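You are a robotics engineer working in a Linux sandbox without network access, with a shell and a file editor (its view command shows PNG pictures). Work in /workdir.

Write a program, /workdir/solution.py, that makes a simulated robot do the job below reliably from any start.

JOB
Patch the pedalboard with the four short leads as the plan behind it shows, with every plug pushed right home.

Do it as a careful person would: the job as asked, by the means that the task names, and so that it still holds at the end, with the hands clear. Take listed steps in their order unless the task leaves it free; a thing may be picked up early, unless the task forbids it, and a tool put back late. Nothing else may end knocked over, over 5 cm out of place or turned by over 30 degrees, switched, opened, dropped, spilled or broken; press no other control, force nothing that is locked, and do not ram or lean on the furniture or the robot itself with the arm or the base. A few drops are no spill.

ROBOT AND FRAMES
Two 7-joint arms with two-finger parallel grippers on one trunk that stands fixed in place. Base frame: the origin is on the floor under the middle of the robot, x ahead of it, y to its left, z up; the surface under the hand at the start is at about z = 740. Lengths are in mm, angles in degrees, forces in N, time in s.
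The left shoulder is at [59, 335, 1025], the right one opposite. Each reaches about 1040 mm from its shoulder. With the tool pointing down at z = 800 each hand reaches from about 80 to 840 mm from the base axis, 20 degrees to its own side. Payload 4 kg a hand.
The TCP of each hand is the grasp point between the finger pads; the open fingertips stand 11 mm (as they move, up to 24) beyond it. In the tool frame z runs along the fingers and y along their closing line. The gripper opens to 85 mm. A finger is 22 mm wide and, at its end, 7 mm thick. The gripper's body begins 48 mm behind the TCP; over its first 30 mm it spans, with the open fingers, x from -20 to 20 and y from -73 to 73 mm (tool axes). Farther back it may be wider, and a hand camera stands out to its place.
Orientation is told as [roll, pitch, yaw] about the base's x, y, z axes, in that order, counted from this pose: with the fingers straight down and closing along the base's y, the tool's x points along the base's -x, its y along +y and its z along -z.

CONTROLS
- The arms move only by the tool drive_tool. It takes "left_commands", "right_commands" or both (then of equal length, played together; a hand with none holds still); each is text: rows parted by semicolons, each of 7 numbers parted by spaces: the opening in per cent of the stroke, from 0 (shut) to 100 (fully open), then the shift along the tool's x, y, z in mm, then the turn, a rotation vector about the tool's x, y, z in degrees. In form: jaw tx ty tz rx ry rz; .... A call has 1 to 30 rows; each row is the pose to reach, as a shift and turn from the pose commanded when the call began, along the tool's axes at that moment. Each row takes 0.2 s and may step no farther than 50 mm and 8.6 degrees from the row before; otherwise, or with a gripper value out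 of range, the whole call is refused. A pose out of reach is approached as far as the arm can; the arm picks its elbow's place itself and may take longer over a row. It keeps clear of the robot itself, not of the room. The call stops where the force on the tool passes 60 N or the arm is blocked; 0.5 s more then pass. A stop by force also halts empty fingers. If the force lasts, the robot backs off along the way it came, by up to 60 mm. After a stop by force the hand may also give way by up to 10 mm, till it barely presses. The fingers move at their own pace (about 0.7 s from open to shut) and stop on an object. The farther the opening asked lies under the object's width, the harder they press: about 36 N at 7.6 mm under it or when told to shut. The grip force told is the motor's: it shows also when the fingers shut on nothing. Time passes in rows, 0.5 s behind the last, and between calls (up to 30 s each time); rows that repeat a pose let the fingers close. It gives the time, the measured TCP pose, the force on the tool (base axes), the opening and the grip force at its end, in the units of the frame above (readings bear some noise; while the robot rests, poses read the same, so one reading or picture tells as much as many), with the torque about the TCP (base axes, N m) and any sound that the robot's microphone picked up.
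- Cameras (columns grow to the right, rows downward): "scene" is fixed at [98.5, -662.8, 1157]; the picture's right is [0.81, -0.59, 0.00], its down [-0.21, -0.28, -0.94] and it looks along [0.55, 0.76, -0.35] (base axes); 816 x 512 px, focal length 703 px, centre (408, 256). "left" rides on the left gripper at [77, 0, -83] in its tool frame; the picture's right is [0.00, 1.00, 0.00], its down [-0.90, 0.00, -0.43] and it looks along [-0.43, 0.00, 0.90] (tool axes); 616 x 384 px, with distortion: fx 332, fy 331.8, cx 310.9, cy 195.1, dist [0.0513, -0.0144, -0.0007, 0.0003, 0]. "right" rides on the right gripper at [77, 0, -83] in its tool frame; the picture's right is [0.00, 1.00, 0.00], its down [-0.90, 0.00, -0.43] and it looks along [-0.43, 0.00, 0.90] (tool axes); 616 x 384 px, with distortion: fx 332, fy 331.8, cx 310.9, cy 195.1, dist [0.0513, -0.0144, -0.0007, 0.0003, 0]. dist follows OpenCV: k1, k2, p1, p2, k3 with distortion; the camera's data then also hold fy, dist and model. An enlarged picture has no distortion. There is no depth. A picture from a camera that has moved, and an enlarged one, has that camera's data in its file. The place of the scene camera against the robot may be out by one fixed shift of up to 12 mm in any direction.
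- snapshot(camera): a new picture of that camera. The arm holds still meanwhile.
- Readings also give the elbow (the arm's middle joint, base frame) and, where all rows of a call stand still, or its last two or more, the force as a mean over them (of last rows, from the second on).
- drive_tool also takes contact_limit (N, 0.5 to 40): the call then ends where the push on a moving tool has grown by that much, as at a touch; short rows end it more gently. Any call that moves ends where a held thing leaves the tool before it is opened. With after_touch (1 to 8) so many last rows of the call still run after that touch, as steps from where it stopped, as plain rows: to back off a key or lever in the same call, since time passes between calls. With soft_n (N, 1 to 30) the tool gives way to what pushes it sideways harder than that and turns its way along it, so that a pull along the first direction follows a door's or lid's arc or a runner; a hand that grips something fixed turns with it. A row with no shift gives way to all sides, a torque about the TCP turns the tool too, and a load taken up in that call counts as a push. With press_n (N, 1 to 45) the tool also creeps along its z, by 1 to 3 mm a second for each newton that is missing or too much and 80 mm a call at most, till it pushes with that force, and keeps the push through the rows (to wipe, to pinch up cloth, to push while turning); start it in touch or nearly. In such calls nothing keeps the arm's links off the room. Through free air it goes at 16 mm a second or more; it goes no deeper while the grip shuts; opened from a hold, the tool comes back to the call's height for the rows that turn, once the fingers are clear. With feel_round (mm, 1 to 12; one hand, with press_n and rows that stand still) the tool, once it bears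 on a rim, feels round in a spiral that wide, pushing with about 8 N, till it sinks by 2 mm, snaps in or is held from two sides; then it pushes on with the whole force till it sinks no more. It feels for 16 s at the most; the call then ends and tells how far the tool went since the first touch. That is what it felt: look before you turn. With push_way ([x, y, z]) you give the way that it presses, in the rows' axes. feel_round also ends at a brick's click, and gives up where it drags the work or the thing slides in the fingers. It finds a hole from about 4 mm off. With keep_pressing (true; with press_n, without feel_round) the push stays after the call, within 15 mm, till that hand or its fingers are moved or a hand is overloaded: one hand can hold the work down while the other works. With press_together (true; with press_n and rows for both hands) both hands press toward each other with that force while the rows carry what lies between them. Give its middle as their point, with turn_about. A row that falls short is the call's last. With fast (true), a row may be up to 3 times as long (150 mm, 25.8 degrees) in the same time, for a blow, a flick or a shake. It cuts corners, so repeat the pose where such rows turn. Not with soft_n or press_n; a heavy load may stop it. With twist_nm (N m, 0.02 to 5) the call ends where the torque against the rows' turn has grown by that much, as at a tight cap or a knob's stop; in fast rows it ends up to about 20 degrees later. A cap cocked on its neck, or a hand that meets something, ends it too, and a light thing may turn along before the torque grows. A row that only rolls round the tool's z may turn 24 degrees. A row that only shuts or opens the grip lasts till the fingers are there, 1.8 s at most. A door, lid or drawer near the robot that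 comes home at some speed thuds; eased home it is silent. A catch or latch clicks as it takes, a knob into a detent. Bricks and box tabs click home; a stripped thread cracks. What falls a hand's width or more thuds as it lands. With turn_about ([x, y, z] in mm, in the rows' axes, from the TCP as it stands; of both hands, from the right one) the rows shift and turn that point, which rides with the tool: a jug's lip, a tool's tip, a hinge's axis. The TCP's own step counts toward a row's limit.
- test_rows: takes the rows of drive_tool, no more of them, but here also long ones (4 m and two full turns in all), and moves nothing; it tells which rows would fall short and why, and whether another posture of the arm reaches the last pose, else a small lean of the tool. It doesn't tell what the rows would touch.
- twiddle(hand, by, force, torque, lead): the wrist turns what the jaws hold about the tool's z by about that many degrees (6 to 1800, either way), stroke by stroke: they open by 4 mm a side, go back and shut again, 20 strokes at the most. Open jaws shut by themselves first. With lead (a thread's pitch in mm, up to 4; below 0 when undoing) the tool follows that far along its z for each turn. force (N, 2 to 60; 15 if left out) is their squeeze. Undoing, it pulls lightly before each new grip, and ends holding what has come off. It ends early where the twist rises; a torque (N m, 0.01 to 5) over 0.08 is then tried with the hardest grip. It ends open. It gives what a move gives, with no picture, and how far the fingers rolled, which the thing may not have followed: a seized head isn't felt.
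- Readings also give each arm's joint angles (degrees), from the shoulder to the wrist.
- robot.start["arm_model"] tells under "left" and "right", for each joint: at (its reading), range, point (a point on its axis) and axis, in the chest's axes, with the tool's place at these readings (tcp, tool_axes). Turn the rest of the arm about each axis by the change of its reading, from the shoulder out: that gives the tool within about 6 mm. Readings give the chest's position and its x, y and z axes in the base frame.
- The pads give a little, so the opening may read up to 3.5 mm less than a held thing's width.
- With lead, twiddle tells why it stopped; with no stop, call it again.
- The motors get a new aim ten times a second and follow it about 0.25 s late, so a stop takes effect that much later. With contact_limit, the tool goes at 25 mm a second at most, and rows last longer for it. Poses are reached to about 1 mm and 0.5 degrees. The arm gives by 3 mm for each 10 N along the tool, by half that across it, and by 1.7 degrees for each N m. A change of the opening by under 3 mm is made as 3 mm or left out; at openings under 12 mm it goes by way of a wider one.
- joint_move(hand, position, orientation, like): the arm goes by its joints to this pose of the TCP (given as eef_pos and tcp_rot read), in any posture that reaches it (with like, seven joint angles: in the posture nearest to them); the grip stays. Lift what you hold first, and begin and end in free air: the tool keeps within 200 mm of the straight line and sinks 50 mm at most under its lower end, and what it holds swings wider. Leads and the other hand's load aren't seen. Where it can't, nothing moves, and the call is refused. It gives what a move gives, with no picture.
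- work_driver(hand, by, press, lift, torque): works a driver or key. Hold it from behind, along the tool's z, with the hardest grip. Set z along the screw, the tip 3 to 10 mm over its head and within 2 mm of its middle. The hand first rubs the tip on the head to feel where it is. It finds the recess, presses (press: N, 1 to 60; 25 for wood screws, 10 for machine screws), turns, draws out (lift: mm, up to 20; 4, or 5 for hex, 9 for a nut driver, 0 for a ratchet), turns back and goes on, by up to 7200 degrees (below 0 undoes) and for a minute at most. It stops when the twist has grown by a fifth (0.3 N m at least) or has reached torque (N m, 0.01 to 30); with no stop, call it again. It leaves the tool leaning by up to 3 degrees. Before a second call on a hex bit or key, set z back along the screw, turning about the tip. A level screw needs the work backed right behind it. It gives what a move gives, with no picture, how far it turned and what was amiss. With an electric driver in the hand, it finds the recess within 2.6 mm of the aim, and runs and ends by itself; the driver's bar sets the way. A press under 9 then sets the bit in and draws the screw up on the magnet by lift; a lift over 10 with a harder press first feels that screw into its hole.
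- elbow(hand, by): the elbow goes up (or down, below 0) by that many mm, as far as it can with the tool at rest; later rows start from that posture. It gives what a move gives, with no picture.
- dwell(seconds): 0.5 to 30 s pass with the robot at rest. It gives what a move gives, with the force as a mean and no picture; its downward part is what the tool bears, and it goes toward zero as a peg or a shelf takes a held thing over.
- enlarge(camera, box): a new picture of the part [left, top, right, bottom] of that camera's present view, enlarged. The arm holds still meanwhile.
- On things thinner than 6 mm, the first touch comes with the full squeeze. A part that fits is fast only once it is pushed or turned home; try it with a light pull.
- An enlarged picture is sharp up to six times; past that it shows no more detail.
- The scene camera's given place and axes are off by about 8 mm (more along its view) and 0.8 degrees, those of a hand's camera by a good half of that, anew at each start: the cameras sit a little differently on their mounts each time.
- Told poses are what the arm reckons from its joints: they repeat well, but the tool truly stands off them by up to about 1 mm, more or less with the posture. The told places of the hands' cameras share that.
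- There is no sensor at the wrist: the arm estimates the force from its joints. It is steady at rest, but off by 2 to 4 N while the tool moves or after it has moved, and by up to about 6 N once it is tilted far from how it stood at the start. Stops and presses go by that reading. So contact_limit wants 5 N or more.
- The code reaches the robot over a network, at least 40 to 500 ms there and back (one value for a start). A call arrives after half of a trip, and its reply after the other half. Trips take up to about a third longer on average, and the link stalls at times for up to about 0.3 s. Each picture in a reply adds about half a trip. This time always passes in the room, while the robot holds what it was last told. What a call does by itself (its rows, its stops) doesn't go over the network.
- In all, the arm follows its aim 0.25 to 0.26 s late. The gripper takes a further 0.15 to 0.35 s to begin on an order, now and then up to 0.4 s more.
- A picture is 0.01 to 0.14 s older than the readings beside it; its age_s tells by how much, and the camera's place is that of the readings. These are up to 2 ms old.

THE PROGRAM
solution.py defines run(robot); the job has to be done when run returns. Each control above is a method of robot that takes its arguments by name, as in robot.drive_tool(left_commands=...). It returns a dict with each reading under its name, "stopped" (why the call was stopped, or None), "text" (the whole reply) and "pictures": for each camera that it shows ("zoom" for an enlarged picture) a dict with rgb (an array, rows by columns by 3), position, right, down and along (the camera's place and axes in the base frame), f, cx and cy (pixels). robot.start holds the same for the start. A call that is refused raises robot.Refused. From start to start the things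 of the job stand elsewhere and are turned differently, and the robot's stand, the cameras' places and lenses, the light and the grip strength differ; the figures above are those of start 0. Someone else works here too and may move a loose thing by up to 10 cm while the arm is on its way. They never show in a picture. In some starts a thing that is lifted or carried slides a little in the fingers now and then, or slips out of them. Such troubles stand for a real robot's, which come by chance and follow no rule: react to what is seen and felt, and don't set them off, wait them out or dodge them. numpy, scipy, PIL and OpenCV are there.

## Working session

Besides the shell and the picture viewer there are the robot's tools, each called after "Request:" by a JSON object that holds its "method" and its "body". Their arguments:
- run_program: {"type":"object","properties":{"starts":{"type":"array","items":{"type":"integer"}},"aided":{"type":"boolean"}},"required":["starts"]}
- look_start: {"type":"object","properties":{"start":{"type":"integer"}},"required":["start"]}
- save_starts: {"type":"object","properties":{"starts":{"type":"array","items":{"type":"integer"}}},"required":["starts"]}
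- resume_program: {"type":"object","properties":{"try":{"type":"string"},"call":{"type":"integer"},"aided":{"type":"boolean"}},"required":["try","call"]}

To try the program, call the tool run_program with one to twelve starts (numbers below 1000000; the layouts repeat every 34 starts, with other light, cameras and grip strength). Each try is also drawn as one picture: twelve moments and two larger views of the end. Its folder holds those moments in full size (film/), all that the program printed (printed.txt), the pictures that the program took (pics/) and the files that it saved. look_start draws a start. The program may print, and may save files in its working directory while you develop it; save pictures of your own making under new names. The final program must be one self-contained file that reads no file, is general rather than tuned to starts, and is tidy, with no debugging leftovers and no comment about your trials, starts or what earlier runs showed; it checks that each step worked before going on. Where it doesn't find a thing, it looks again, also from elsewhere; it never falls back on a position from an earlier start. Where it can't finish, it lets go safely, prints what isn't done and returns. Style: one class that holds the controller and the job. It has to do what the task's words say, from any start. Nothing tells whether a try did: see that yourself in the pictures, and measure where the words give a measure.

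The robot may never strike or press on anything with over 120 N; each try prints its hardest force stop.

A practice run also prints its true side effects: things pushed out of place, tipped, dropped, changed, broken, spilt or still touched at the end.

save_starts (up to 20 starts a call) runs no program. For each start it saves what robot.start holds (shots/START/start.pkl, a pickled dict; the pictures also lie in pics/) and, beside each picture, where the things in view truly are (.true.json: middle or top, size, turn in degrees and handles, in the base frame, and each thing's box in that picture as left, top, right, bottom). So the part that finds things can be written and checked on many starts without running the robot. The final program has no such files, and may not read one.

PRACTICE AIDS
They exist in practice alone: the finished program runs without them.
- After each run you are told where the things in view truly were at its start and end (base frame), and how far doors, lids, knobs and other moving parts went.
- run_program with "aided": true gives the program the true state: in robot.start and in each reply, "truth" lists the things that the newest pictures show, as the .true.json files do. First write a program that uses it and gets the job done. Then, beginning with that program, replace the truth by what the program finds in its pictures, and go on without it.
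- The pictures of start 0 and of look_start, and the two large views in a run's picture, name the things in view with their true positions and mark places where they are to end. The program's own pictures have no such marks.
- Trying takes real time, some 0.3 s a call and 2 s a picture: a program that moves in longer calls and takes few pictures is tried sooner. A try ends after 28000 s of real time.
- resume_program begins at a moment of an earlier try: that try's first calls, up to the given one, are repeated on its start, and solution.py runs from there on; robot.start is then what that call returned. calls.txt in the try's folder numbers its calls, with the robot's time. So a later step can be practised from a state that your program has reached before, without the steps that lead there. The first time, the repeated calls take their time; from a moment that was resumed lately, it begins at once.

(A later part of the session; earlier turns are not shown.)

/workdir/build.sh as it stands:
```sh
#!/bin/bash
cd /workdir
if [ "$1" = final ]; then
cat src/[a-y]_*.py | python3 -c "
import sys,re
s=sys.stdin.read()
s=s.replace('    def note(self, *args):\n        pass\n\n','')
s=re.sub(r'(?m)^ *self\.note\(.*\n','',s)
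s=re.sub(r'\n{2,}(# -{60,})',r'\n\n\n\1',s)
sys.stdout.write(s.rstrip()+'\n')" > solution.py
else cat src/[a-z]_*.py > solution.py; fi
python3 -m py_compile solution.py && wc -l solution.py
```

```bash
cd /workdir && grep -E "TROUBLE|inspect|UNSEEN|TUG|touch|grip|GAVE" runs/020_start2/log.txt | sed 's/  */ /g' | cut -c1-210 | sed -n 18,110p
```

```text
93 t129 grip r d [0. 0. 0. 0. 0. 0.] F [-2.2 -2. 1.8] 13.9 [ -88. -235.4 -16.1] [-90.4 -0.1 -0. ] ([624.0, -215.0, 747.0], 90) 
103 t145 inspect [709.9 33.9 780.9 0.2] ([780.0, 34.0, 781.0], -90.0) []
111 t161 touch l d [-0.3 0.4 -2.4 -0.1 -0.2 -0. ] F [-0.7 -0.1 2.2] 20.8 [-42.7 151.6 -12.4] [89.8 0. 12. ] 
116 t167 touch r d [ 0.1 -0.2 -1.9 -0.2 0.2 -0.2] F [-4.3 -1.8 7.4] 21.1 [ -45.5 -235.2 -13.1] [-90.1 0. -9. ] 
118 t170 grip l d [0. 0. 0. 0. 0. 0.] F [ 0.8 -1.2 -0.3] 13.9 [-42.7 152. -14.5] [89.8 -0.2 12. ] ([671.0, 200.0, 747.0], 90) 
118 t170 grip r d [0. 0. 0. 0. 0. 0.] F [-3.1 -1.2 4.8] 13.6 [ -45.9 -235.2 -15.4] [-90.2 0.2 -9.1] ([668.0, -215.0, 747.0], 90) 
128 t186 inspect [709.8 34. 780.9 0.3] ([780.0, 34.0, 781.0], -90.0) []
131 t190 TROUBLE provoked ('plug', 0)
131 t190 TROUBLE belief shifted by [ -5.2 -49.2 0. 1.7]
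137 t205 touch l d [ 0.3 -0.4 -2.1 0.1 -0.2 0.1] F [-1.6 1.5 3.1] 27.9 [-111.8 228.7 -14. ] [ 91.6 -10. 0. ] 
139 t207 grip l d [0. 0. 0. 0. 0. 0.] F [-0.5 0.2 -0. ] 13.9 [-111.1 228.7 -15.5] [91.6 -9.9 -0.1] ([585.0, 227.0, 747.0], 90) 
166 t253 TROUBLE ('rough', array([708. , 34. , 780.9, 0.3]), array([714.7, -14.1, 780.9, 1.9])) ['taken']
169 t255 inspect [709.8 34.2 780.9 0.3] ([780.0, 34.0, 781.0], -90.0) 0p 0.00 9.8 []
173 t261 TROUBLE the purple plug was not picked up []
178 t266 inspect [709.7 34.1 780.9 0.3] ([780.0, 34.0, 781.0], -90.0) 0p 0.00 9.8 []
186 t280 touch l d [-0. -0.3 -2.5 -0.1 0. -0.1] F [-0.6 1.1 3.5] 28.5 [-51.7 139.8 -15.5] [17.3 0. 0. ] 
188 t284 TUG (array([-51.7, 139.8, -37. ]), 4.3, array([-30., -30., 0.])) 
189 t285 TROUBLE a move ended early: stopped in row 3 (left hand): the force on the tool changed by as much as was asked; the commanded pose now lies on the row's line, as far along as the tool got ["stopped in
196 t295 inspect [709.7 34.1 780.9 0.3] ([780.0, 34.0, 781.0], -90.0) 0p 0.00 9.8 []
200 t301 TROUBLE the purple plug was not picked up []
205 t307 inspect [709.8 34.1 780.9 0.3] ([780.0, 34.0, 781.0], -90.0) 0p 0.00 9.8 []
213 t324 touch l d [ 0.5 -0.7 -2.3 0. 0. -0.1] F [-1.2 1. 2.5] 28.5 [-51.8 139.5 -15.5] [20.2 0. 0. ] 
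215 t326 TUG (array([-51.8, 139.5, -37. ]), 4.3, array([-30., -30., 0.])) 
216 t328 TROUBLE a move ended early: stopped in row 3 (left hand): the force on the tool changed by as much as was asked; the commanded pose now lies on the row's line, as far along as the tool got ["stopped in
223 t338 inspect [709.5 34.2 780.9 0.3] ([780.0, 34.0, 781.0], -90.0) 0p 0.00 9.8 []
238 t355 TROUBLE a plug of the purple lead was not found ['taken']
243 t361 inspect [709.6 34.2 780.9 0.2] ([780.0, 34.0, 781.0], -90.0) 0p 0.00 9.8 []
258 t379 TROUBLE a plug of the purple lead was not found ['taken']
263 t385 inspect [709.6 34.1 780.9 0.3] ([780.0, 34.0, 781.0], -90.0) 0p 0.00 9.8 []
267 t392 TROUBLE the purple plug was not picked up []
272 t397 inspect [709.6 34. 780.9 0.2] ([780.0, 34.0, 781.0], -90.0) 0p 0.00 9.8 []
280 t413 touch l d [-0.3 0.7 -2.5 0.2 0.1 -0. ] F [-1.5 1.7 2.8] 27.9 [-51.5 139.4 -15.5] [17.9 0. 0. ] 
282 t415 TUG (array([-51.5, 139.4, -37. ]), 4.3, array([-30., -30., 0.])) 
283 t417 TROUBLE a move ended early: stopped in row 3 (left hand): the force on the tool changed by as much as was asked; the commanded pose now lies on the row's line, as far along as the tool got ["stopped in
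290 t426 inspect [709.5 34.1 780.9 0.3] ([780.0, 34.0, 781.0], -90.0) 0p 0.00 9.8 []
294 t433 TROUBLE the purple plug was not picked up []
299 t438 inspect [709.6 34. 780.9 0.3] ([780.0, 34.0, 781.0], -90.0) 0p 0.00 9.8 []
314 t455 TROUBLE a plug of the purple lead was not found ['taken']
319 t462 inspect [709.7 34.3 780.9 0.3] ([780.0, 34.0, 781.0], -90.0) 0p 0.00 9.8 []
328 t478 touch r d [ 0.5 0.4 -1.7 0.1 0.2 -0.1] F [-4.4 -0.7 4.6] 27.6 [-250.9 -204.6 -14. ] [-90.7 -10. 0. ] 
330 t481 grip r d [0. 0. 0. 0. 0. 0.] F [-3.9 -0.4 1.9] 13.9 [-250.7 -204. -15.1] [-91.1 -9.8 -0.1] ([460.0, -188.0, 747.0], 90) 
331 t484 TROUBLE provoked drop in carry
338 t500 TROUBLE the green plug slipped out of the fingers []
343 t506 inspect [709.7 34.3 780.9 0.3] ([780.0, 34.0, 781.0], -90.0) 0p 0.00 9.8 | 6g 0.00 9.8 []
352 t520 touch r d [ 0. -0.2 -1.8 0.1 -0.2 0.1] F [-1.6 -3.9 2.1] 27.6 [ -93.2 -173.5 -14. ] [-36.2 -10. 0. ] 
354 t522 grip r d [0. 0. 0. 0. 0. 0.] F [-2.9 -2.7 1.5] 13.9 [ -94. -172.7 -15. ] [-36. -10. 0.2] ([632.0, -149.0, 747.0], 90) 
377 t563 inspect [709.8 34.1 780.9 0.3] ([780.0, 34.0, 781.0], -90.0) 0p 0.00 9.8 | 6g 0.98 0.6 [6]
386 t580 touch l d [ 0.4 -0.8 -2.3 0. -0. 0.1] F [-1.4 1.6 3.4] 27.9 [-273.8 104.8 -14. ] [116.9 -10. 0. ] 
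388 t583 grip l d [0. 0. 0. 0. 0. 0.] F [-0.6 1. 0.3] 13.6 [-274.3 104.5 -15.5] [117. -10. 0.1] ([427.0, 153.0, 747.0], 90) 
412 t626 inspect [710. 33.9 780.9 0.3] ([780.0, 34.0, 781.0], -90.0) 0p 0.00 9.8 | 6g 1.00 0.9 | 3g 0.97 -0.2 [3, 6]
421 t641 touch r d [ 0.2 0.2 -1.7 -0.3 -0.2 -0.2] F [-3.1 -2. 1.4] 28.5 stopped in row 6 (right hand): the force [-314.2 -204.6 -14. ] [-88.4 -10. 0. ] 
423 t644 grip r d [0. 0. 0. 0. 0. 0.] F [-3.1 -2.6 0.4] 13.9 [-314.1 -204.5 -14.5] [-88.7 -10.2 -0.2] ([398.0, -188.0, 747.0], 90) 
446 t683 inspect [710.1 34.2 780.9 0.3] ([780.0, 34.0, 781.0], -90.0) 0p 0.00 9.8 | 6g 0.99 0.6 | 3g 0.98 0.1 | 7y 0.84 -0.3 [3, 6, 7]
449 t686 TROUBLE provoked ('plug', 3)
449 t686 TROUBLE belief shifted by [ 32.4 -78.9 0. 1.2]
455 t700 touch l d [ 0.7 -0.5 -2.2 -0.3 0.3 0.3] F [0.8 2.2 2.6] 27.6 [-328.2 120.8 -14. ] [123.2 -10. 0. ] 
457 t702 grip l d [0. 0. 0. 0. 0. 0.] F [-0.1 0.6 -0.3] 13.6 [-328. 120.2 -15.6] [123. -9.7 0.1] ([402.0, 81.0, 747.0], 90) 
460 t711 TROUBLE the board is no longer where it was ['taken']
468 t724 TROUBLE ('rough', array([707.7, 33.3, 780.9, 0.3]), array([742.4, -44.7, 780.9, 1.6])) ['taken']
471 t726 inspect [709.8 33.8 780.9 0.3] ([780.0, 34.0, 781.0], -90.0) 0p 0.00 9.8 | 6g 0.99 0.2 | 3g 0.98 0.0 | 7y 0.82 -0.3 [3, 6, 7]
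480 t742 touch l d [ 0.1 -0.7 0.7 0.1 0.3 -0.3] F [ 0.7 -0.1 0.7] 28.5 stopped in row 6 (left hand): the force [-101.8 6.9 -14. ] [ 42.6 -10. 0. ] 
482 t744 grip l d [0. 0. 0. 0. 0. 0.] F [-0.3 -0.3 -0.4] 13.9 [-102.4 6.4 -11.9] [42.7 -9.6 -0.3] ([624.0, 54.0, 747.0], 89) 
491 t765 TROUBLE provoked ('drop', 4)
493 t767 TROUBLE the yellow plug slipped out of the fingers []
498 t774 inspect [710. 33.9 780.9 0.3] ([780.0, 34.0, 781.0], -90.0) 0p 0.00 9.8 | 6g 0.98 0.7 | 3g 0.94 -0.1 | 7y 0.84 -0.2 | 4y 0.00 9.8 [3, 6, 7]
507 t789 touch l d [ 0.7 -0.1 -2.1 0.3 0.4 -0.2] F [-1.4 1.2 2.9] 27.6 [-117.5 59.8 -14. ] [ 63.1 -10. 0. ] 
509 t791 grip l d [0. 0. 0. 0. 0. 0.] F [ 0.3 -0.2 0.9] 13.6 [-116.5 59.6 -15.7] [63.4 -9.7 -0.2] ([601.0, 109.0, 747.0], 90) 
533 t832 inspect [709.9 33.9 780.9 0.3] ([780.0, 34.0, 781.0], -90.0) 0p 0.00 9.8 | 6g 1.00 0.5 | 3g 0.96 0.0 | 7y 0.86 -0.4 | 4y 1.00 0.2 [3, 4, 6, 7]
542 t848 touch l d [ 0. 0.8 -2.1 0.2 -0.1 -0.1] F [-0.9 0.2 0.3] 27.9 stopped in row 5 (left hand): the force [-359.8 175.4 -14. ] [ 89.3 -10. 0. ] 
544 t851 grip l d [0. 0. 0. 0. 0. 0.] F [ 0.3 -0.2 0.3] 13.9 [-359.8 175.6 -15.6] [ 89.5 -10.1 -0. ] ([350.0, 224.0, 747.0], 90) 
559 t875 TROUBLE the red plug lies badly in the fingers ['1.55 times; it has an f, cx and cy of its own']
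566 t884 inspect [710.2 34. 780.9 0.3] ([780.0, 34.0, 781.0], -90.0) 0p 0.00 9.8 | 6g 0.99 0.6 | 3g 0.98 0.1 | 7y 0.81 -0.5 | 4y 1.00 -0.0 | 1r 0.00 9.8 [3, 4, 6, 7]
575 t900 touch l d [ 0.1 -0.3 -2.3 0. 0.1 0.3] F [0.4 1. 1.5] 27.6 [-68.2 171.9 -14. ] [ 31. -10. 0.] 
577 t902 grip l d [0. 0. 0. 0. 0. 0.] F [ 0.7 0.6 -0.8] 13.9 [-68.4 171.8 -15.7] [31. -9.9 0.3] ([656.0, 214.0, 747.0], 90) 
594 t928 TROUBLE the red plug lies badly in the fingers ['1.55 times; it has an f, cx and cy of its own']
601 t939 inspect [710.1 33.9 780.9 0.3] ([780.0, 34.0, 781.0], -90.0) 0p 0.00 9.8 | 6g 0.98 0.8 | 3g 0.97 -0.1 | 7y 0.87 -0.4 | 4y 0.99 0.1 | 1r 0.00 9.8 [3, 4, 6, 7]
610 t955 touch l d [ 0.2 0.3 -2.5 -0.1 -0.1 -0. ] F [-1.1 1.3 1.9] 27.9 [-65.6 170.1 -14. ] [ 26.7 -10. 0. ] 
612 t957 grip l d [0. 0. 0. 0. 0. 0.] F [0.1 1. 0.3] 13.9 [-65.8 169.6 -15.6] [ 26.6 -10.1 -0. ] ([659.0, 211.0, 747.0], 90) 
629 t982 TROUBLE the red plug lies badly in the fingers ['1.56 times; it has an f, cx and cy of its own']
636 t993 inspect [709.8 34.1 780.9 0.3] ([780.0, 34.0, 781.0], -90.0) 0p 0.00 9.8 | 6g 0.97 0.5 | 3g 0.98 -0.1 | 7y 0.90 -0.3 | 4y 1.00 0.5 | 1r 0.00 9.8 [3, 4, 6, 7]
644 t1005 TROUBLE a hand did not reach its place []
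649 t1012 inspect [709.8 33.9 780.9 0.3] ([780.0, 34.0, 781.0], -90.0) 0p 0.00 9.8 | 6g 1.00 0.6 | 3g 0.97 0.0 | 7y 0.82 -0.4 | 4y 1.00 0.2 | 1r 0.00 9.8 [3, 4, 6, 7]
657 t1025 TROUBLE a hand did not reach its place []
662 t1030 inspect [709.9 34.1 780.9 0.3] ([780.0, 34.0, 781.0], -90.0) 0p 0.00 9.8 | 6g 0.97 0.6 | 3g 0.99 -0.4 | 7y 0.87 -0.5 | 4y 1.00 0.3 | 1r 0.00 9.8 [3, 4, 6, 7]
670 t1042 TROUBLE a hand did not reach its place []
675 t1048 inspect [710. 34.1 780.9 0.3] ([780.0, 34.0, 781.0], -90.0) 0p 0.00 9.8 | 6g 0.99 0.8 | 3g 0.94 -0.2 | 7y 0.80 -0.1 | 4y 1.00 0.4 | 1r 0.00 9.8 [3, 4, 6, 7]
683 t1061 TROUBLE a hand did not reach its place []
688 t1068 inspect [710. 34.1 780.9 0.3] ([780.0, 34.0, 781.0], -90.0) 0p 0.00 9.8 | 6g 0.98 0.5 | 3g 0.99 -0.1 | 7y 0.83 -0.2 | 4y 1.00 0.5 | 1r 0.00 9.8 [3, 4, 6, 7]
696 t1081 TROUBLE a hand did not reach its place []
701 t1087 inspect [710.2 33.9 780.9 0.3] ([780.0, 34.0, 781.0], -90.0) 0p 0.00 9.8 | 6g 0.98 0.6 | 3g 0.97 -0.2 | 7y 0.79 -0.1 | 4y 1.00 0.2 | 1r 0.00 9.8 [3, 4, 6, 7]
705 t1093 TROUBLE the purple plug was not picked up []
710 t1098 inspect [710. 34.3 780.9 0.3] ([780.0, 34.0, 781.0], -90.0) 0p 0.00 9.8 | 6g 0.97 0.3 | 3g 0.95 -0.4 | 7y 0.85 -0.4 | 4y 1.00 -0.1 | 1r 0.00 9.8 [3, 4, 6, 7]
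718 t1112 touch l d [ 0.6 0.3 -2.2 0.1 0. 0.3] F [ 0.4 -0.5 2.6] 27.9 [-93.2 114.5 -15.5] [47.3 0. 0. ] 
```

```bash
cd /workdir && grep -E "TROUBLE|inspect|UNSEEN|TUG|GAVE|HOLDSEE|rest" runs/020_start7/log.txt | sed 's/  */ /g' | cut -c1-230 | sed -n 1,60p
```

```text
18 t15 TROUBLE provoked plan
18 t15 TROUBLE belief shifted by [ 70.1 -25.8 0. -2.7]
25 t21 TROUBLE ('rough', array([713.5, -23.2, 781.2, 3. ]), array([784.8, -49.4, 781.2, 0.8])) ['taken']
28 t24 inspect [714.8 -23.5 781.2 3.4] ([786.0, -19.0, 781.0], -86.0) []
53 t61 inspect [715.1 -23.6 781.2 3.5] ([786.0, -19.0, 781.0], -86.0) []
78 t102 inspect [714.9 -23.6 781.2 3.5] ([786.0, -19.0, 781.0], -86.0) []
103 t141 inspect [714.9 -23.4 781.2 3.5] ([786.0, -19.0, 781.0], -86.0) []
124 t184 inspect [712.7 -24.9 781.2 4. ] ([784.0, -19.0, 781.0], -86.0) []
145 t223 inspect [712.8 -24.8 781.2 4. ] ([784.0, -19.0, 781.0], -86.0) []
170 t258 inspect [712.7 -24.7 781.2 4. ] ([784.0, -19.0, 781.0], -86.0) []
173 t262 TROUBLE provoked ('plug', 0)
173 t262 TROUBLE belief shifted by [-34.4 28.4 0. 0.2]
184 t287 HOLDSEE (0, set()) 
184 t287 TROUBLE the board is no longer where it was ['taken']
192 t299 TROUBLE ('rough', array([710.7, -24.7, 781.2, 4. ]), array([678.3, 3.8, 781.2, 4.1])) ['taken']
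195 t301 inspect [712.7 -24.9 781.2 4. ] ([784.0, -19.0, 781.0], -86.0) []
209 t326 HOLDSEE (0, {0, 1, 2, 3, 4}) 
211 t332 rest r d [ 0.4 1.3 0.5 0.2 -0.1 0. ] F [-1.6 -1.2 4.2] 0.0 [19.9 47. 49. ] [ 4.1 -5. -35. ] 
228 t356 inspect [712.6 -24.9 781.2 4.1] ([784.0, -19.0, 781.0], -86.0) 0p 1.00 -0.1 [0]
242 t384 HOLDSEE (2, {1, 2, 3, 4, 5}) 
244 t389 rest l d [ 0.1 0.1 -0.3 -0.3 -0.3 0.5] F [-1.8 -0.6 4.5] 0.0 [ 19.9 217. 49. ] [ 4.4 -5. 35. ] 
246 t392 TROUBLE provoked ('drop', 2)
248 t395 TROUBLE the purple plug slipped out of the fingers []
253 t402 inspect [712.7 -25. 781.2 4. ] ([784.0, -19.0, 781.0], -86.0) 0p 1.00 0.1 | 2p 0.00 9.8 [0]
267 t425 HOLDSEE (2, {1, 2, 3, 4, 5}) 
269 t430 rest l d [ 0.4 -0.2 -0.3 -0.7 -0.3 0.1] F [-1.9 -0.1 4.3] 0.0 [ 19.9 217. 49. ] [ 4.4 -5. 35. ] 
286 t454 inspect [712.8 -24.8 781.2 4. ] ([784.0, -20.0, 781.0], -86.0) 0p 1.00 0.2 | 2p 0.98 -0.3 [0, 2]
298 t475 TROUBLE provoked drop in carry
301 t481 HOLDSEE (6, {3, 4, 5, 6, 7}) 
303 t487 rest l d [-0.4 -0.7 -0.4 -0.1 -0. 0.5] F [-2.8 0. 4.1] 0.0 [ 19.9 -11. 49. ] [ 4.4 -5. 35. ] 
305 t491 TROUBLE the green plug slipped out of the fingers []
310 t497 inspect [712.6 -24.7 781.2 4.1] ([784.0, -20.0, 781.0], -86.0) 0p 0.99 0.1 | 2p 0.99 -0.2 | 6g 0.00 9.8 [0, 2]
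324 t521 HOLDSEE (6, {3, 4, 5, 6, 7}) 
326 t527 rest l d [ 0.5 -1.8 -0.2 -0.2 0.3 0.3] F [-3.1 -0.1 4. ] 0.0 [ 19.9 -11. 49. ] [ 4.4 -5. 35. ] 
343 t551 inspect [712.9 -24.6 781.2 4. ] ([784.0, -20.0, 781.0], -86.0) 0p 1.00 0.1 | 2p 0.98 -0.0 | 6g 0.97 0.8 [0, 2, 6]
346 t554 TROUBLE provoked ('plug', 3)
346 t554 TROUBLE belief shifted by [51. 40.9 0. 3.7]
357 t577 HOLDSEE (3, set()) 
357 t577 TROUBLE the board is no longer where it was ['taken']
365 t588 TROUBLE ('rough', array([735.4, -22.3, 781.2, 3.4]), array([763.9, 16.3, 781.2, 7.7])) ['taken']
368 t589 inspect [735.4 -22.3 781.2 3.4] ([784.0, -20.0, 781.0], -86.0) 0p 1.00 25.2 | 2p 0.99 23.8 | 6g 1.00 21.5 []
373 t597 HOLDSEE (6, set()) 
373 t597 TROUBLE the board is no longer where it was ['taken']
378 t603 TROUBLE ('rough', array([711.3, -24.3, 781.2, 3.7]), array([735.4, -22.3, 781.2, 3.4])) ['taken']
381 t606 inspect [712.8 -24.9 781.2 4. ] ([784.0, -20.0, 781.0], -86.0) 0p 0.99 0.5 | 2p 0.99 0.2 | 6g 0.96 0.6 []
386 t613 HOLDSEE (6, {3, 4, 5, 7}) 
388 t618 rest l d [-0.2 -0.9 -0.4 0.2 0.3 0.5] F [-1.7 0.1 3.5] 0.0 [ 19.9 -11. 49. ] [ 4.4 -5. 35. ] 
404 t645 inspect [713. -24.9 781.2 4.1] ([784.0, -20.0, 781.0], -86.0) 0p 1.00 0.1 | 2p 1.00 0.2 | 6g 0.97 0.9 [6]
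418 t668 HOLDSEE (3, {3, 4, 5}) 
420 t674 rest r d [-0.6 1.7 0.3 -0.1 0.2 -0. ] F [-2.5 -1.3 4.8] 0.0 [ 19.9 -103. 49. ] [ 4.1 -5. -35. ] 
437 t697 inspect [713. -24.8 781.2 4.1] ([784.0, -20.0, 781.0], -86.0) 0p 0.99 0.4 | 2p 0.99 -0.2 | 6g 0.94 0.7 | 3g 0.99 -0.3 [3, 6]
451 t722 HOLDSEE (7, {4, 5, 7}) 
453 t728 rest l d [-0.8 -0.9 -0.2 -0.2 0.1 0.2] F [-2.4 0.2 3.6] 0.0 [ 19.9 -47. 49. ] [ 4.4 -5. 35. ] 
470 t750 inspect [713.1 -24.7 781.2 4.1] ([784.0, -20.0, 781.0], -86.0) 0p 0.98 -0.2 | 2p 0.98 -0.0 | 6g 0.96 0.9 | 3g 1.00 -0.3 | 7y 0.82 0.3 [3, 6, 7]
484 t778 HOLDSEE (4, {4, 5}) 
486 t784 rest r d [-0.5 1.3 0.2 0. 0.1 -0.1] F [-1.9 -0.9 5.2] 0.0 [ 19.9 -181. 49. ] [ 4.1 -5. -35. ] 
488 t788 TROUBLE provoked ('drop', 4)
490 t791 TROUBLE the yellow plug slipped out of the fingers []
495 t797 inspect [713.1 -24.8 781.2 4.1] ([784.0, -20.0, 781.0], -86.0) 0p 0.99 -0.2 | 2p 0.99 -0.2 | 6g 0.98 1.1 | 3g 1.00 -0.3 | 7y 0.83 0.0 | 4y 0.00 9.8 [3, 6, 7]
510 t822 HOLDSEE (4, set()) 
```

```bash
cd /workdir && grep -E "TROUBLE|inspect|UNSEEN|TUG|GAVE|HOLDSEE|rest|firm|grip" runs/020_start7/log.txt | sed 's/  */ /g' | cut -c1-200 | awk '$1>=495 && $1<=680'
```

```text
495 t797 inspect [713.1 -24.8 781.2 4.1] ([784.0, -20.0, 781.0], -86.0) 0p 0.99 -0.2 | 2p 0.99 -0.2 | 6g 0.98 1.1 | 3g 1.00 -0.3 | 7y 0.83 0.0 | 4y 0.00 9.8 [3, 6, 7]
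506 t814 grip l d [0. 0. 0. 0. 0. 0.] F [-1.8 -1.1 1.8] 13.9 [-115.6 64.7 -15.6] [66. -9.9 0.2] ([601.0, 49.0, 747.0], 90) 
510 t822 HOLDSEE (4, set()) 
510 t822 TROUBLE the board is no longer where it was ['taken']
518 t836 TROUBLE ('rough', array([698.5, -53.8, 781.2, 10.3]), array([713.1, -24.8, 781.2, 4.1])) ['taken']
521 t837 inspect [699.7 -54.4 781.2 10.5] ([770.0, -41.0, 781.0], -79.0) 0p 0.99 -0.0 | 2p 0.99 0.2 | 6g 0.95 0.3 | 3g 0.99 -0.3 | 7y 0.76 -0.2 | 4y 0.00 9.8 [3, 6, 7]
532 t856 grip l d [0. 0. 0. 0. 0. 0.] F [-1. -1.2 2.2] 13.6 [-140. 75.5 -15.5] [82.7 -9.8 -0.1] ([550.0, 12.0, 747.0], 90) 
538 t868 HOLDSEE (4, set()) 
538 t868 TROUBLE the board is no longer where it was ['taken']
547 t883 TROUBLE ('rough', array([ 682.3, -115.7, 781.2, 24.7]), array([699.7, -54.4, 781.2, 10.5])) ['taken']
550 t885 inspect [ 685. -115.6 781.2 24.4] ([750.0, -86.0, 781.0], -66.0) 0p 1.00 0.2 | 2p 0.99 0.3 | 6g 0.95 0.9 | 3g 0.99 0.0 | 7y 0.73 0.0 | 4y 0.00 9.8 [3, 6, 7]
556 t895 TROUBLE a hand did not reach its place ['right hand out of reach, approached as far as the arm can: row 1 (row 1: joint 6, 7 at its end (1 is at the shoulder); short by 43.0 mm and 0.0 degree
561 t899 inspect [ 685.1 -115.5 781.2 24.4] ([750.0, -86.0, 781.0], -66.0) 0p 0.99 0.4 | 2p 0.99 0.3 | 6g 0.98 1.1 | 3g 1.00 -0.1 | 7y 0.80 0.4 | 4y 0.00 9.8 [3, 6, 7]
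568 t913 TROUBLE a hand did not reach its place ['right hand out of reach, approached as far as the arm can: row 1 (row 1: joint 6, 7 at its end (1 is at the shoulder); short by 32.0 mm and 2.0 degree
573 t917 inspect [ 684.8 -115.5 781.2 24.5] ([750.0, -86.0, 781.0], -66.0) 0p 0.99 0.3 | 2p 0.98 0.3 | 6g 0.95 0.8 | 3g 1.00 0.2 | 7y 0.81 -0.1 | 4y 0.00 9.8 [3, 6, 7]
580 t931 TROUBLE a hand did not reach its place ['right hand out of reach, approached as far as the arm can: row 1 (row 1: joint 6, 7 at its end (1 is at the shoulder); short by 33.0 mm and 2.0 degree
585 t936 inspect [ 684.9 -115.6 781.2 24.4] ([750.0, -86.0, 781.0], -66.0) 0p 1.00 0.3 | 2p 0.99 0.1 | 6g 0.96 0.8 | 3g 1.00 -0.1 | 7y 0.75 0.0 | 4y 0.00 9.8 [3, 6, 7]
592 t951 TROUBLE a hand did not reach its place ['right hand out of reach, approached as far as the arm can: row 1 (row 1: joint 6, 7 at its end (1 is at the shoulder); short by 33.0 mm and 3.0 degree
597 t955 inspect [ 685. -115.8 781.2 24.4] ([750.0, -86.0, 781.0], -66.0) 0p 0.99 0.2 | 2p 0.99 0.2 | 6g 0.96 0.6 | 3g 0.99 -0.0 | 7y 0.77 -0.1 | 4y 0.00 9.8 [3, 6, 7]
604 t969 TROUBLE a hand did not reach its place ['right hand out of reach, approached as far as the arm can: row 1 (row 1: joint 6, 7 at its end (1 is at the shoulder); short by 33.0 mm and 3.0 degree
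609 t973 inspect [ 685. -115.6 781.2 24.4] ([750.0, -86.0, 781.0], -66.0) 0p 0.99 0.3 | 2p 0.99 0.1 | 6g 0.96 0.8 | 3g 1.00 -0.0 | 7y 0.76 -0.3 | 4y 0.00 9.8 [3, 6, 7]
616 t988 TROUBLE a hand did not reach its place ['right hand out of reach, approached as far as the arm can: row 1 (row 1: joint 6, 7 at its end (1 is at the shoulder); short by 33.0 mm and 2.0 degree
621 t991 inspect [ 684.6 -115.9 781.2 24.4] ([750.0, -86.0, 781.0], -66.0) 0p 0.99 0.3 | 2p 0.98 0.0 | 6g 0.94 0.7 | 3g 1.00 0.1 | 7y 0.83 -0.4 | 4y 0.00 9.8 [3, 6, 7]
628 t1006 TROUBLE a hand did not reach its place ['right hand out of reach, approached as far as the arm can: row 1 (row 1: joint 6, 7 at its end (1 is at the shoulder); short by 33.0 mm and 3.0 degre
633 t1010 inspect [ 684.8 -115.6 781.2 24.4] ([750.0, -86.0, 781.0], -66.0) 0p 0.99 0.3 | 2p 0.99 0.1 | 6g 0.95 0.5 | 3g 1.00 0.1 | 7y 0.81 -0.2 | 4y 0.00 9.8 [3, 6, 7]
640 t1027 TROUBLE a hand did not reach its place ['right hand out of reach, approached as far as the arm can: row 1 (row 1: joint 6, 7 at its end (1 is at the shoulder); short by 32.0 mm and 3.0 degre
645 t1031 inspect [ 685. -115.7 781.2 24.4] ([750.0, -86.0, 781.0], -66.0) 0p 1.00 0.2 | 2p 0.99 0.3 | 6g 0.97 0.9 | 3g 1.00 0.2 | 7y 0.77 -0.2 | 4y 0.00 9.8 [3, 6, 7]
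652 t1048 TROUBLE a hand did not reach its place ['right hand out of reach, approached as far as the arm can: row 1 (row 1: joint 6, 7 at its end (1 is at the shoulder); short by 33.0 mm and 2.0 degre
657 t1052 inspect [ 685.2 -115.7 781.2 24.4] ([750.0, -86.0, 781.0], -66.0) 0p 1.00 0.3 | 2p 0.98 0.2 | 6g 0.97 1.0 | 3g 0.99 -0.1 | 7y 0.78 0.0 | 4y 0.00 9.8 [3, 6, 7]
664 t1069 TROUBLE a hand did not reach its place ['right hand out of reach, approached as far as the arm can: row 1 (row 1: joint 6, 7 at its end (1 is at the shoulder); short by 32.0 mm and 2.0 degre
669 t1073 inspect [ 685. -115.8 781.2 24.4] ([750.0, -86.0, 781.0], -66.0) 0p 1.00 0.2 | 2p 0.99 0.2 | 6g 0.95 0.7 | 3g 1.00 0.1 | 7y 0.75 0.0 | 4y 0.00 9.8 [3, 6, 7]
676 t1090 TROUBLE a hand did not reach its place ['right hand out of reach, approached as far as the arm can: row 1 (row 1: joint 6, 7 at its end (1 is at the shoulder); short by 33.0 mm and 3.0 degre
```

```bash
cd /workdir && for s in 1 3 4 6; do echo == $s; grep -E "TROUBLE|UNSEEN|TUG|GAVE" runs/020_start$s/log.txt | sed 's/  */ /g' | cut -c1-140 | grep -v rough; done; grep -A3 -E "^(64[0-4]) " runs/020_start2/detail.txt | cut -c1-220
```

```text
== 1
18 t18 TROUBLE provoked plan
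18 t18 TROUBLE belief shifted by [-54. -46.2 0. 0.6]
131 t212 TROUBLE provoked ('plug', 0)
131 t212 TROUBLE belief shifted by [-22.6 -63.3 0. 2.8]
142 t242 TROUBLE the board is no longer where it was ['taken']
204 t358 TROUBLE provoked ('drop', 2)
206 t362 TROUBLE the purple plug slipped out of the fingers []
257 t458 TROUBLE provoked drop in carry
264 t475 TROUBLE the green plug slipped out of the fingers []
306 t546 TROUBLE provoked ('plug', 3)
306 t546 TROUBLE belief shifted by [-45.4 20.5 0. -3.1]
319 t576 TROUBLE the board is no longer where it was ['taken']
416 t760 TROUBLE provoked ('drop', 4)
418 t764 TROUBLE the yellow plug slipped out of the fingers []
495 t906 TROUBLE provoked ('plug', 7)
495 t906 TROUBLE belief shifted by [68.5 4.3 0. -2.8]
508 t939 TROUBLE a hand did not reach its place []
553 t1011 TROUBLE the red plug could not be lined up with its socket []
== 3
18 t17 TROUBLE provoked plan
18 t17 TROUBLE belief shifted by [-44.2 63.8 0. -2.5]
131 t200 TROUBLE provoked ('plug', 0)
131 t200 TROUBLE belief shifted by [ 72.2 -29.1 0. 0.6]
142 t227 TROUBLE the board is no longer where it was ['taken']
206 t339 TROUBLE provoked ('drop', 2)
208 t342 TROUBLE the purple plug slipped out of the fingers []
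258 t430 TROUBLE provoked drop in carry
265 t448 TROUBLE the green plug slipped out of the fingers []
306 t514 TROUBLE provoked ('plug', 3)
306 t514 TROUBLE belief shifted by [47.9 42.9 0. 0.2]
317 t539 TROUBLE the board is no longer where it was ['taken']
415 t715 TROUBLE provoked ('drop', 4)
417 t718 TROUBLE the yellow plug slipped out of the fingers []
435 t746 TROUBLE a hand did not reach its place []
454 t778 TROUBLE the yellow plug was not picked up []
469 t804 TUG (array([-166.5, -109. , -37. ]), 3.9, array([-90., 30., 0.])) 
470 t808 TROUBLE a move ended early: stopped in row 10 (left hand): the force on the tool changed by as much as was asked; the commanded pos
500 t863 TROUBLE the yellow plug slipped out of the fingers []
518 t889 UNSEEN [580.4 51.3 748.4 -8.1] 
518 t889 TROUBLE the yellow plug was not picked up ['taken']
533 t916 TUG (array([-177.4, -86.3, -37. ]), 3.9, array([-90., 60., 0.])) 
534 t919 TROUBLE a move ended early: stopped in row 8 (right hand): the force on the tool changed by as much as was asked; the commanded pos
548 t943 UNSEEN [580.8 51. 748.4 -10.2] 
548 t943 TROUBLE the yellow plug was not picked up ['taken']
563 t970 TUG (array([-177.5, -72.7, -37. ]), 4.5, array([-90., 60., 0.])) 
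564 t974 TROUBLE a move ended early: stopped in row 8 (right hand): the force on the tool changed by as much as was asked; the commanded pos
578 t998 UNSEEN [579.7 50.2 748.4 -11.7] 
578 t998 TROUBLE the yellow plug was not picked up ['taken']
593 t1026 TUG (array([-176.8, -60.7, -37. ]), 4.5, array([-90., 60., 0.])) 
594 t1030 TROUBLE a move ended early: stopped in row 8 (right hand): the force on the tool changed by as much as was asked; the commanded po
674 t1169 TROUBLE provoked ('plug', 7)
674 t1169 TROUBLE belief shifted by [-28.4 9.9 0. 1.1]
677 t1176 UNSEEN [576.1 50.4 748.4 -4.8] 
677 t1176 TROUBLE the yellow plug was not picked up ['taken']
696 t1206 TUG (array([-184. , -63.3, -37. ]), 4.5, array([-105., -105., 0.])) 
697 t1212 TROUBLE a move ended early: stopped in row 12 (right hand): the force on the tool changed by as much as was asked; the commanded p
== 4
18 t17 TROUBLE provoked plan
18 t17 TROUBLE belief shifted by [-32.3 -76. 0. -2.8]
131 t207 TROUBLE provoked ('plug', 0)
131 t207 TROUBLE belief shifted by [-48.2 4.9 0. 0.2]
142 t234 TROUBLE the board is no longer where it was ['taken']
206 t348 TROUBLE provoked ('drop', 2)
208 t352 TROUBLE the purple plug slipped out of the fingers []
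258 t443 TROUBLE provoked drop in carry
265 t460 TROUBLE the green plug slipped out of the fingers []
306 t527 TROUBLE provoked ('plug', 3)
306 t527 TROUBLE belief shifted by [45.6 7. 0. -0.2]
317 t554 TROUBLE the board is no longer where it was ['taken']
414 t732 TROUBLE provoked ('drop', 4)
416 t735 TROUBLE the yellow plug slipped out of the fingers []
493 t870 TROUBLE provoked ('plug', 7)
493 t870 TROUBLE belief shifted by [-14. 71.8 0. 1.3]
535 t949 TROUBLE the red plug was not picked up []
550 t973 TUG (array([-117.4, 20. , -37. ]), 4.0, array([75., 0., 0.])) 
562 t995 TROUBLE the red plug was not picked up []
577 t1020 TUG (array([-112.1, 37. , -37. ]), 3.7, array([-105., 0., 0.])) 
578 t1026 TROUBLE a move ended early: stopped in row 14 (right hand): the force on the tool changed by as much as was asked; the commanded p
== 6
18 t16 TROUBLE provoked plan
18 t16 TROUBLE belief shifted by [-74.4 -24.5 0. -3.2]
131 t189 TROUBLE provoked ('plug', 0)
131 t189 TROUBLE belief shifted by [-47.6 62.2 0. 2.9]
142 t215 TROUBLE the board is no longer where it was ['taken']
206 t325 TROUBLE provoked ('drop', 2)
208 t328 TROUBLE the purple plug slipped out of the fingers []
258 t415 TROUBLE provoked drop in carry
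265 t431 TROUBLE the green plug slipped out of the fingers []
306 t494 TROUBLE provoked ('plug', 3)
306 t494 TROUBLE belief shifted by [-18.1 -33.8 0. -2.8]
398 t661 TROUBLE provoked ('drop', 4)
400 t665 TROUBLE the yellow plug slipped out of the fingers []
477 t793 TROUBLE provoked ('plug', 7)
477 t793 TROUBLE belief shifted by [ 29.6 -19.1 0. -1.7]
493 t829 TROUBLE a hand did not reach its place []
640 999.5 drive_tool {'right_commands': 5}
      l [439.1, 166.5, 1060.9] [0.1, 0.0, 0.5] F [0.6, -0.2, -0.6] 85.2 [-21.0, 29.3, -71.3, 85.4, 27.8, 85.1, 129.1]
      r [441.3, -327.2, 1061.3] [0.0, 0.3, 0.2] F [-4.0, 1.4, 0.3] 84.9 [-17.3, 11.7, -21.6, 91.5, 4.3, 78.0, 175.4]
641 1002.7 drive_tool {'left_commands': 8}
      l [634.4, 190.2, 850.4] [0.2, -9.9, 20.7] F [-0.4, -1.5, -1.5] 28.5 [-7.2, 52.7, -47.3, 79.6, 50.6, 61.7, 108.9]
      r [441.4, -327.1, 1061.4] [-0.1, 0.3, 0.2] F [-2.6, -0.2, -1.5] 84.9 [-17.1, 11.7, -21.5, 91.4, 4.4, 78.0, 175.2]
643 1004.5 drive_tool {'left_commands': 4}
      l [645.1, 190.7, 795.8] [-0.7, -10.5, 19.7] F [-3.4, -1.7, 8.5] 29.4 [-6.6, 57.2, -44.3, 81.1, 54.5, 55.0, 107.4]
      r [441.1, -327.2, 1061.6] [-0.1, 0.3, 0.2] F [-2.5, -0.3, -1.6] 84.9 [-17.1, 11.7, -21.5, 91.4, 4.4, 78.0, 175.2]
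644 1005.4 drive_tool {'left_commands': 1}
      l [645.3, 191.1, 792.9] [-0.5, -10.5, 19.6] F [-3.0, -4.2, 13.7] 30.4 [-6.4, 57.5, -44.0, 81.0, 54.6, 54.9, 107.4]
      r [441.0, -327.3, 1061.5] [-0.1, 0.3, 0.2] F [-2.5, -0.2, -1.7] 84.9 [-17.1, 11.7, -21.5, 91.4, 4.4, 78.0, 175.2]
645 1006.6 drive_tool {'left_commands': 3, 'right_commands': 3}
```

```bash
cd /workdir && ./build.sh final && cp -r src src_bak_020 && cp solution.py final_v1.py
```

```text
1144 solution.py
```

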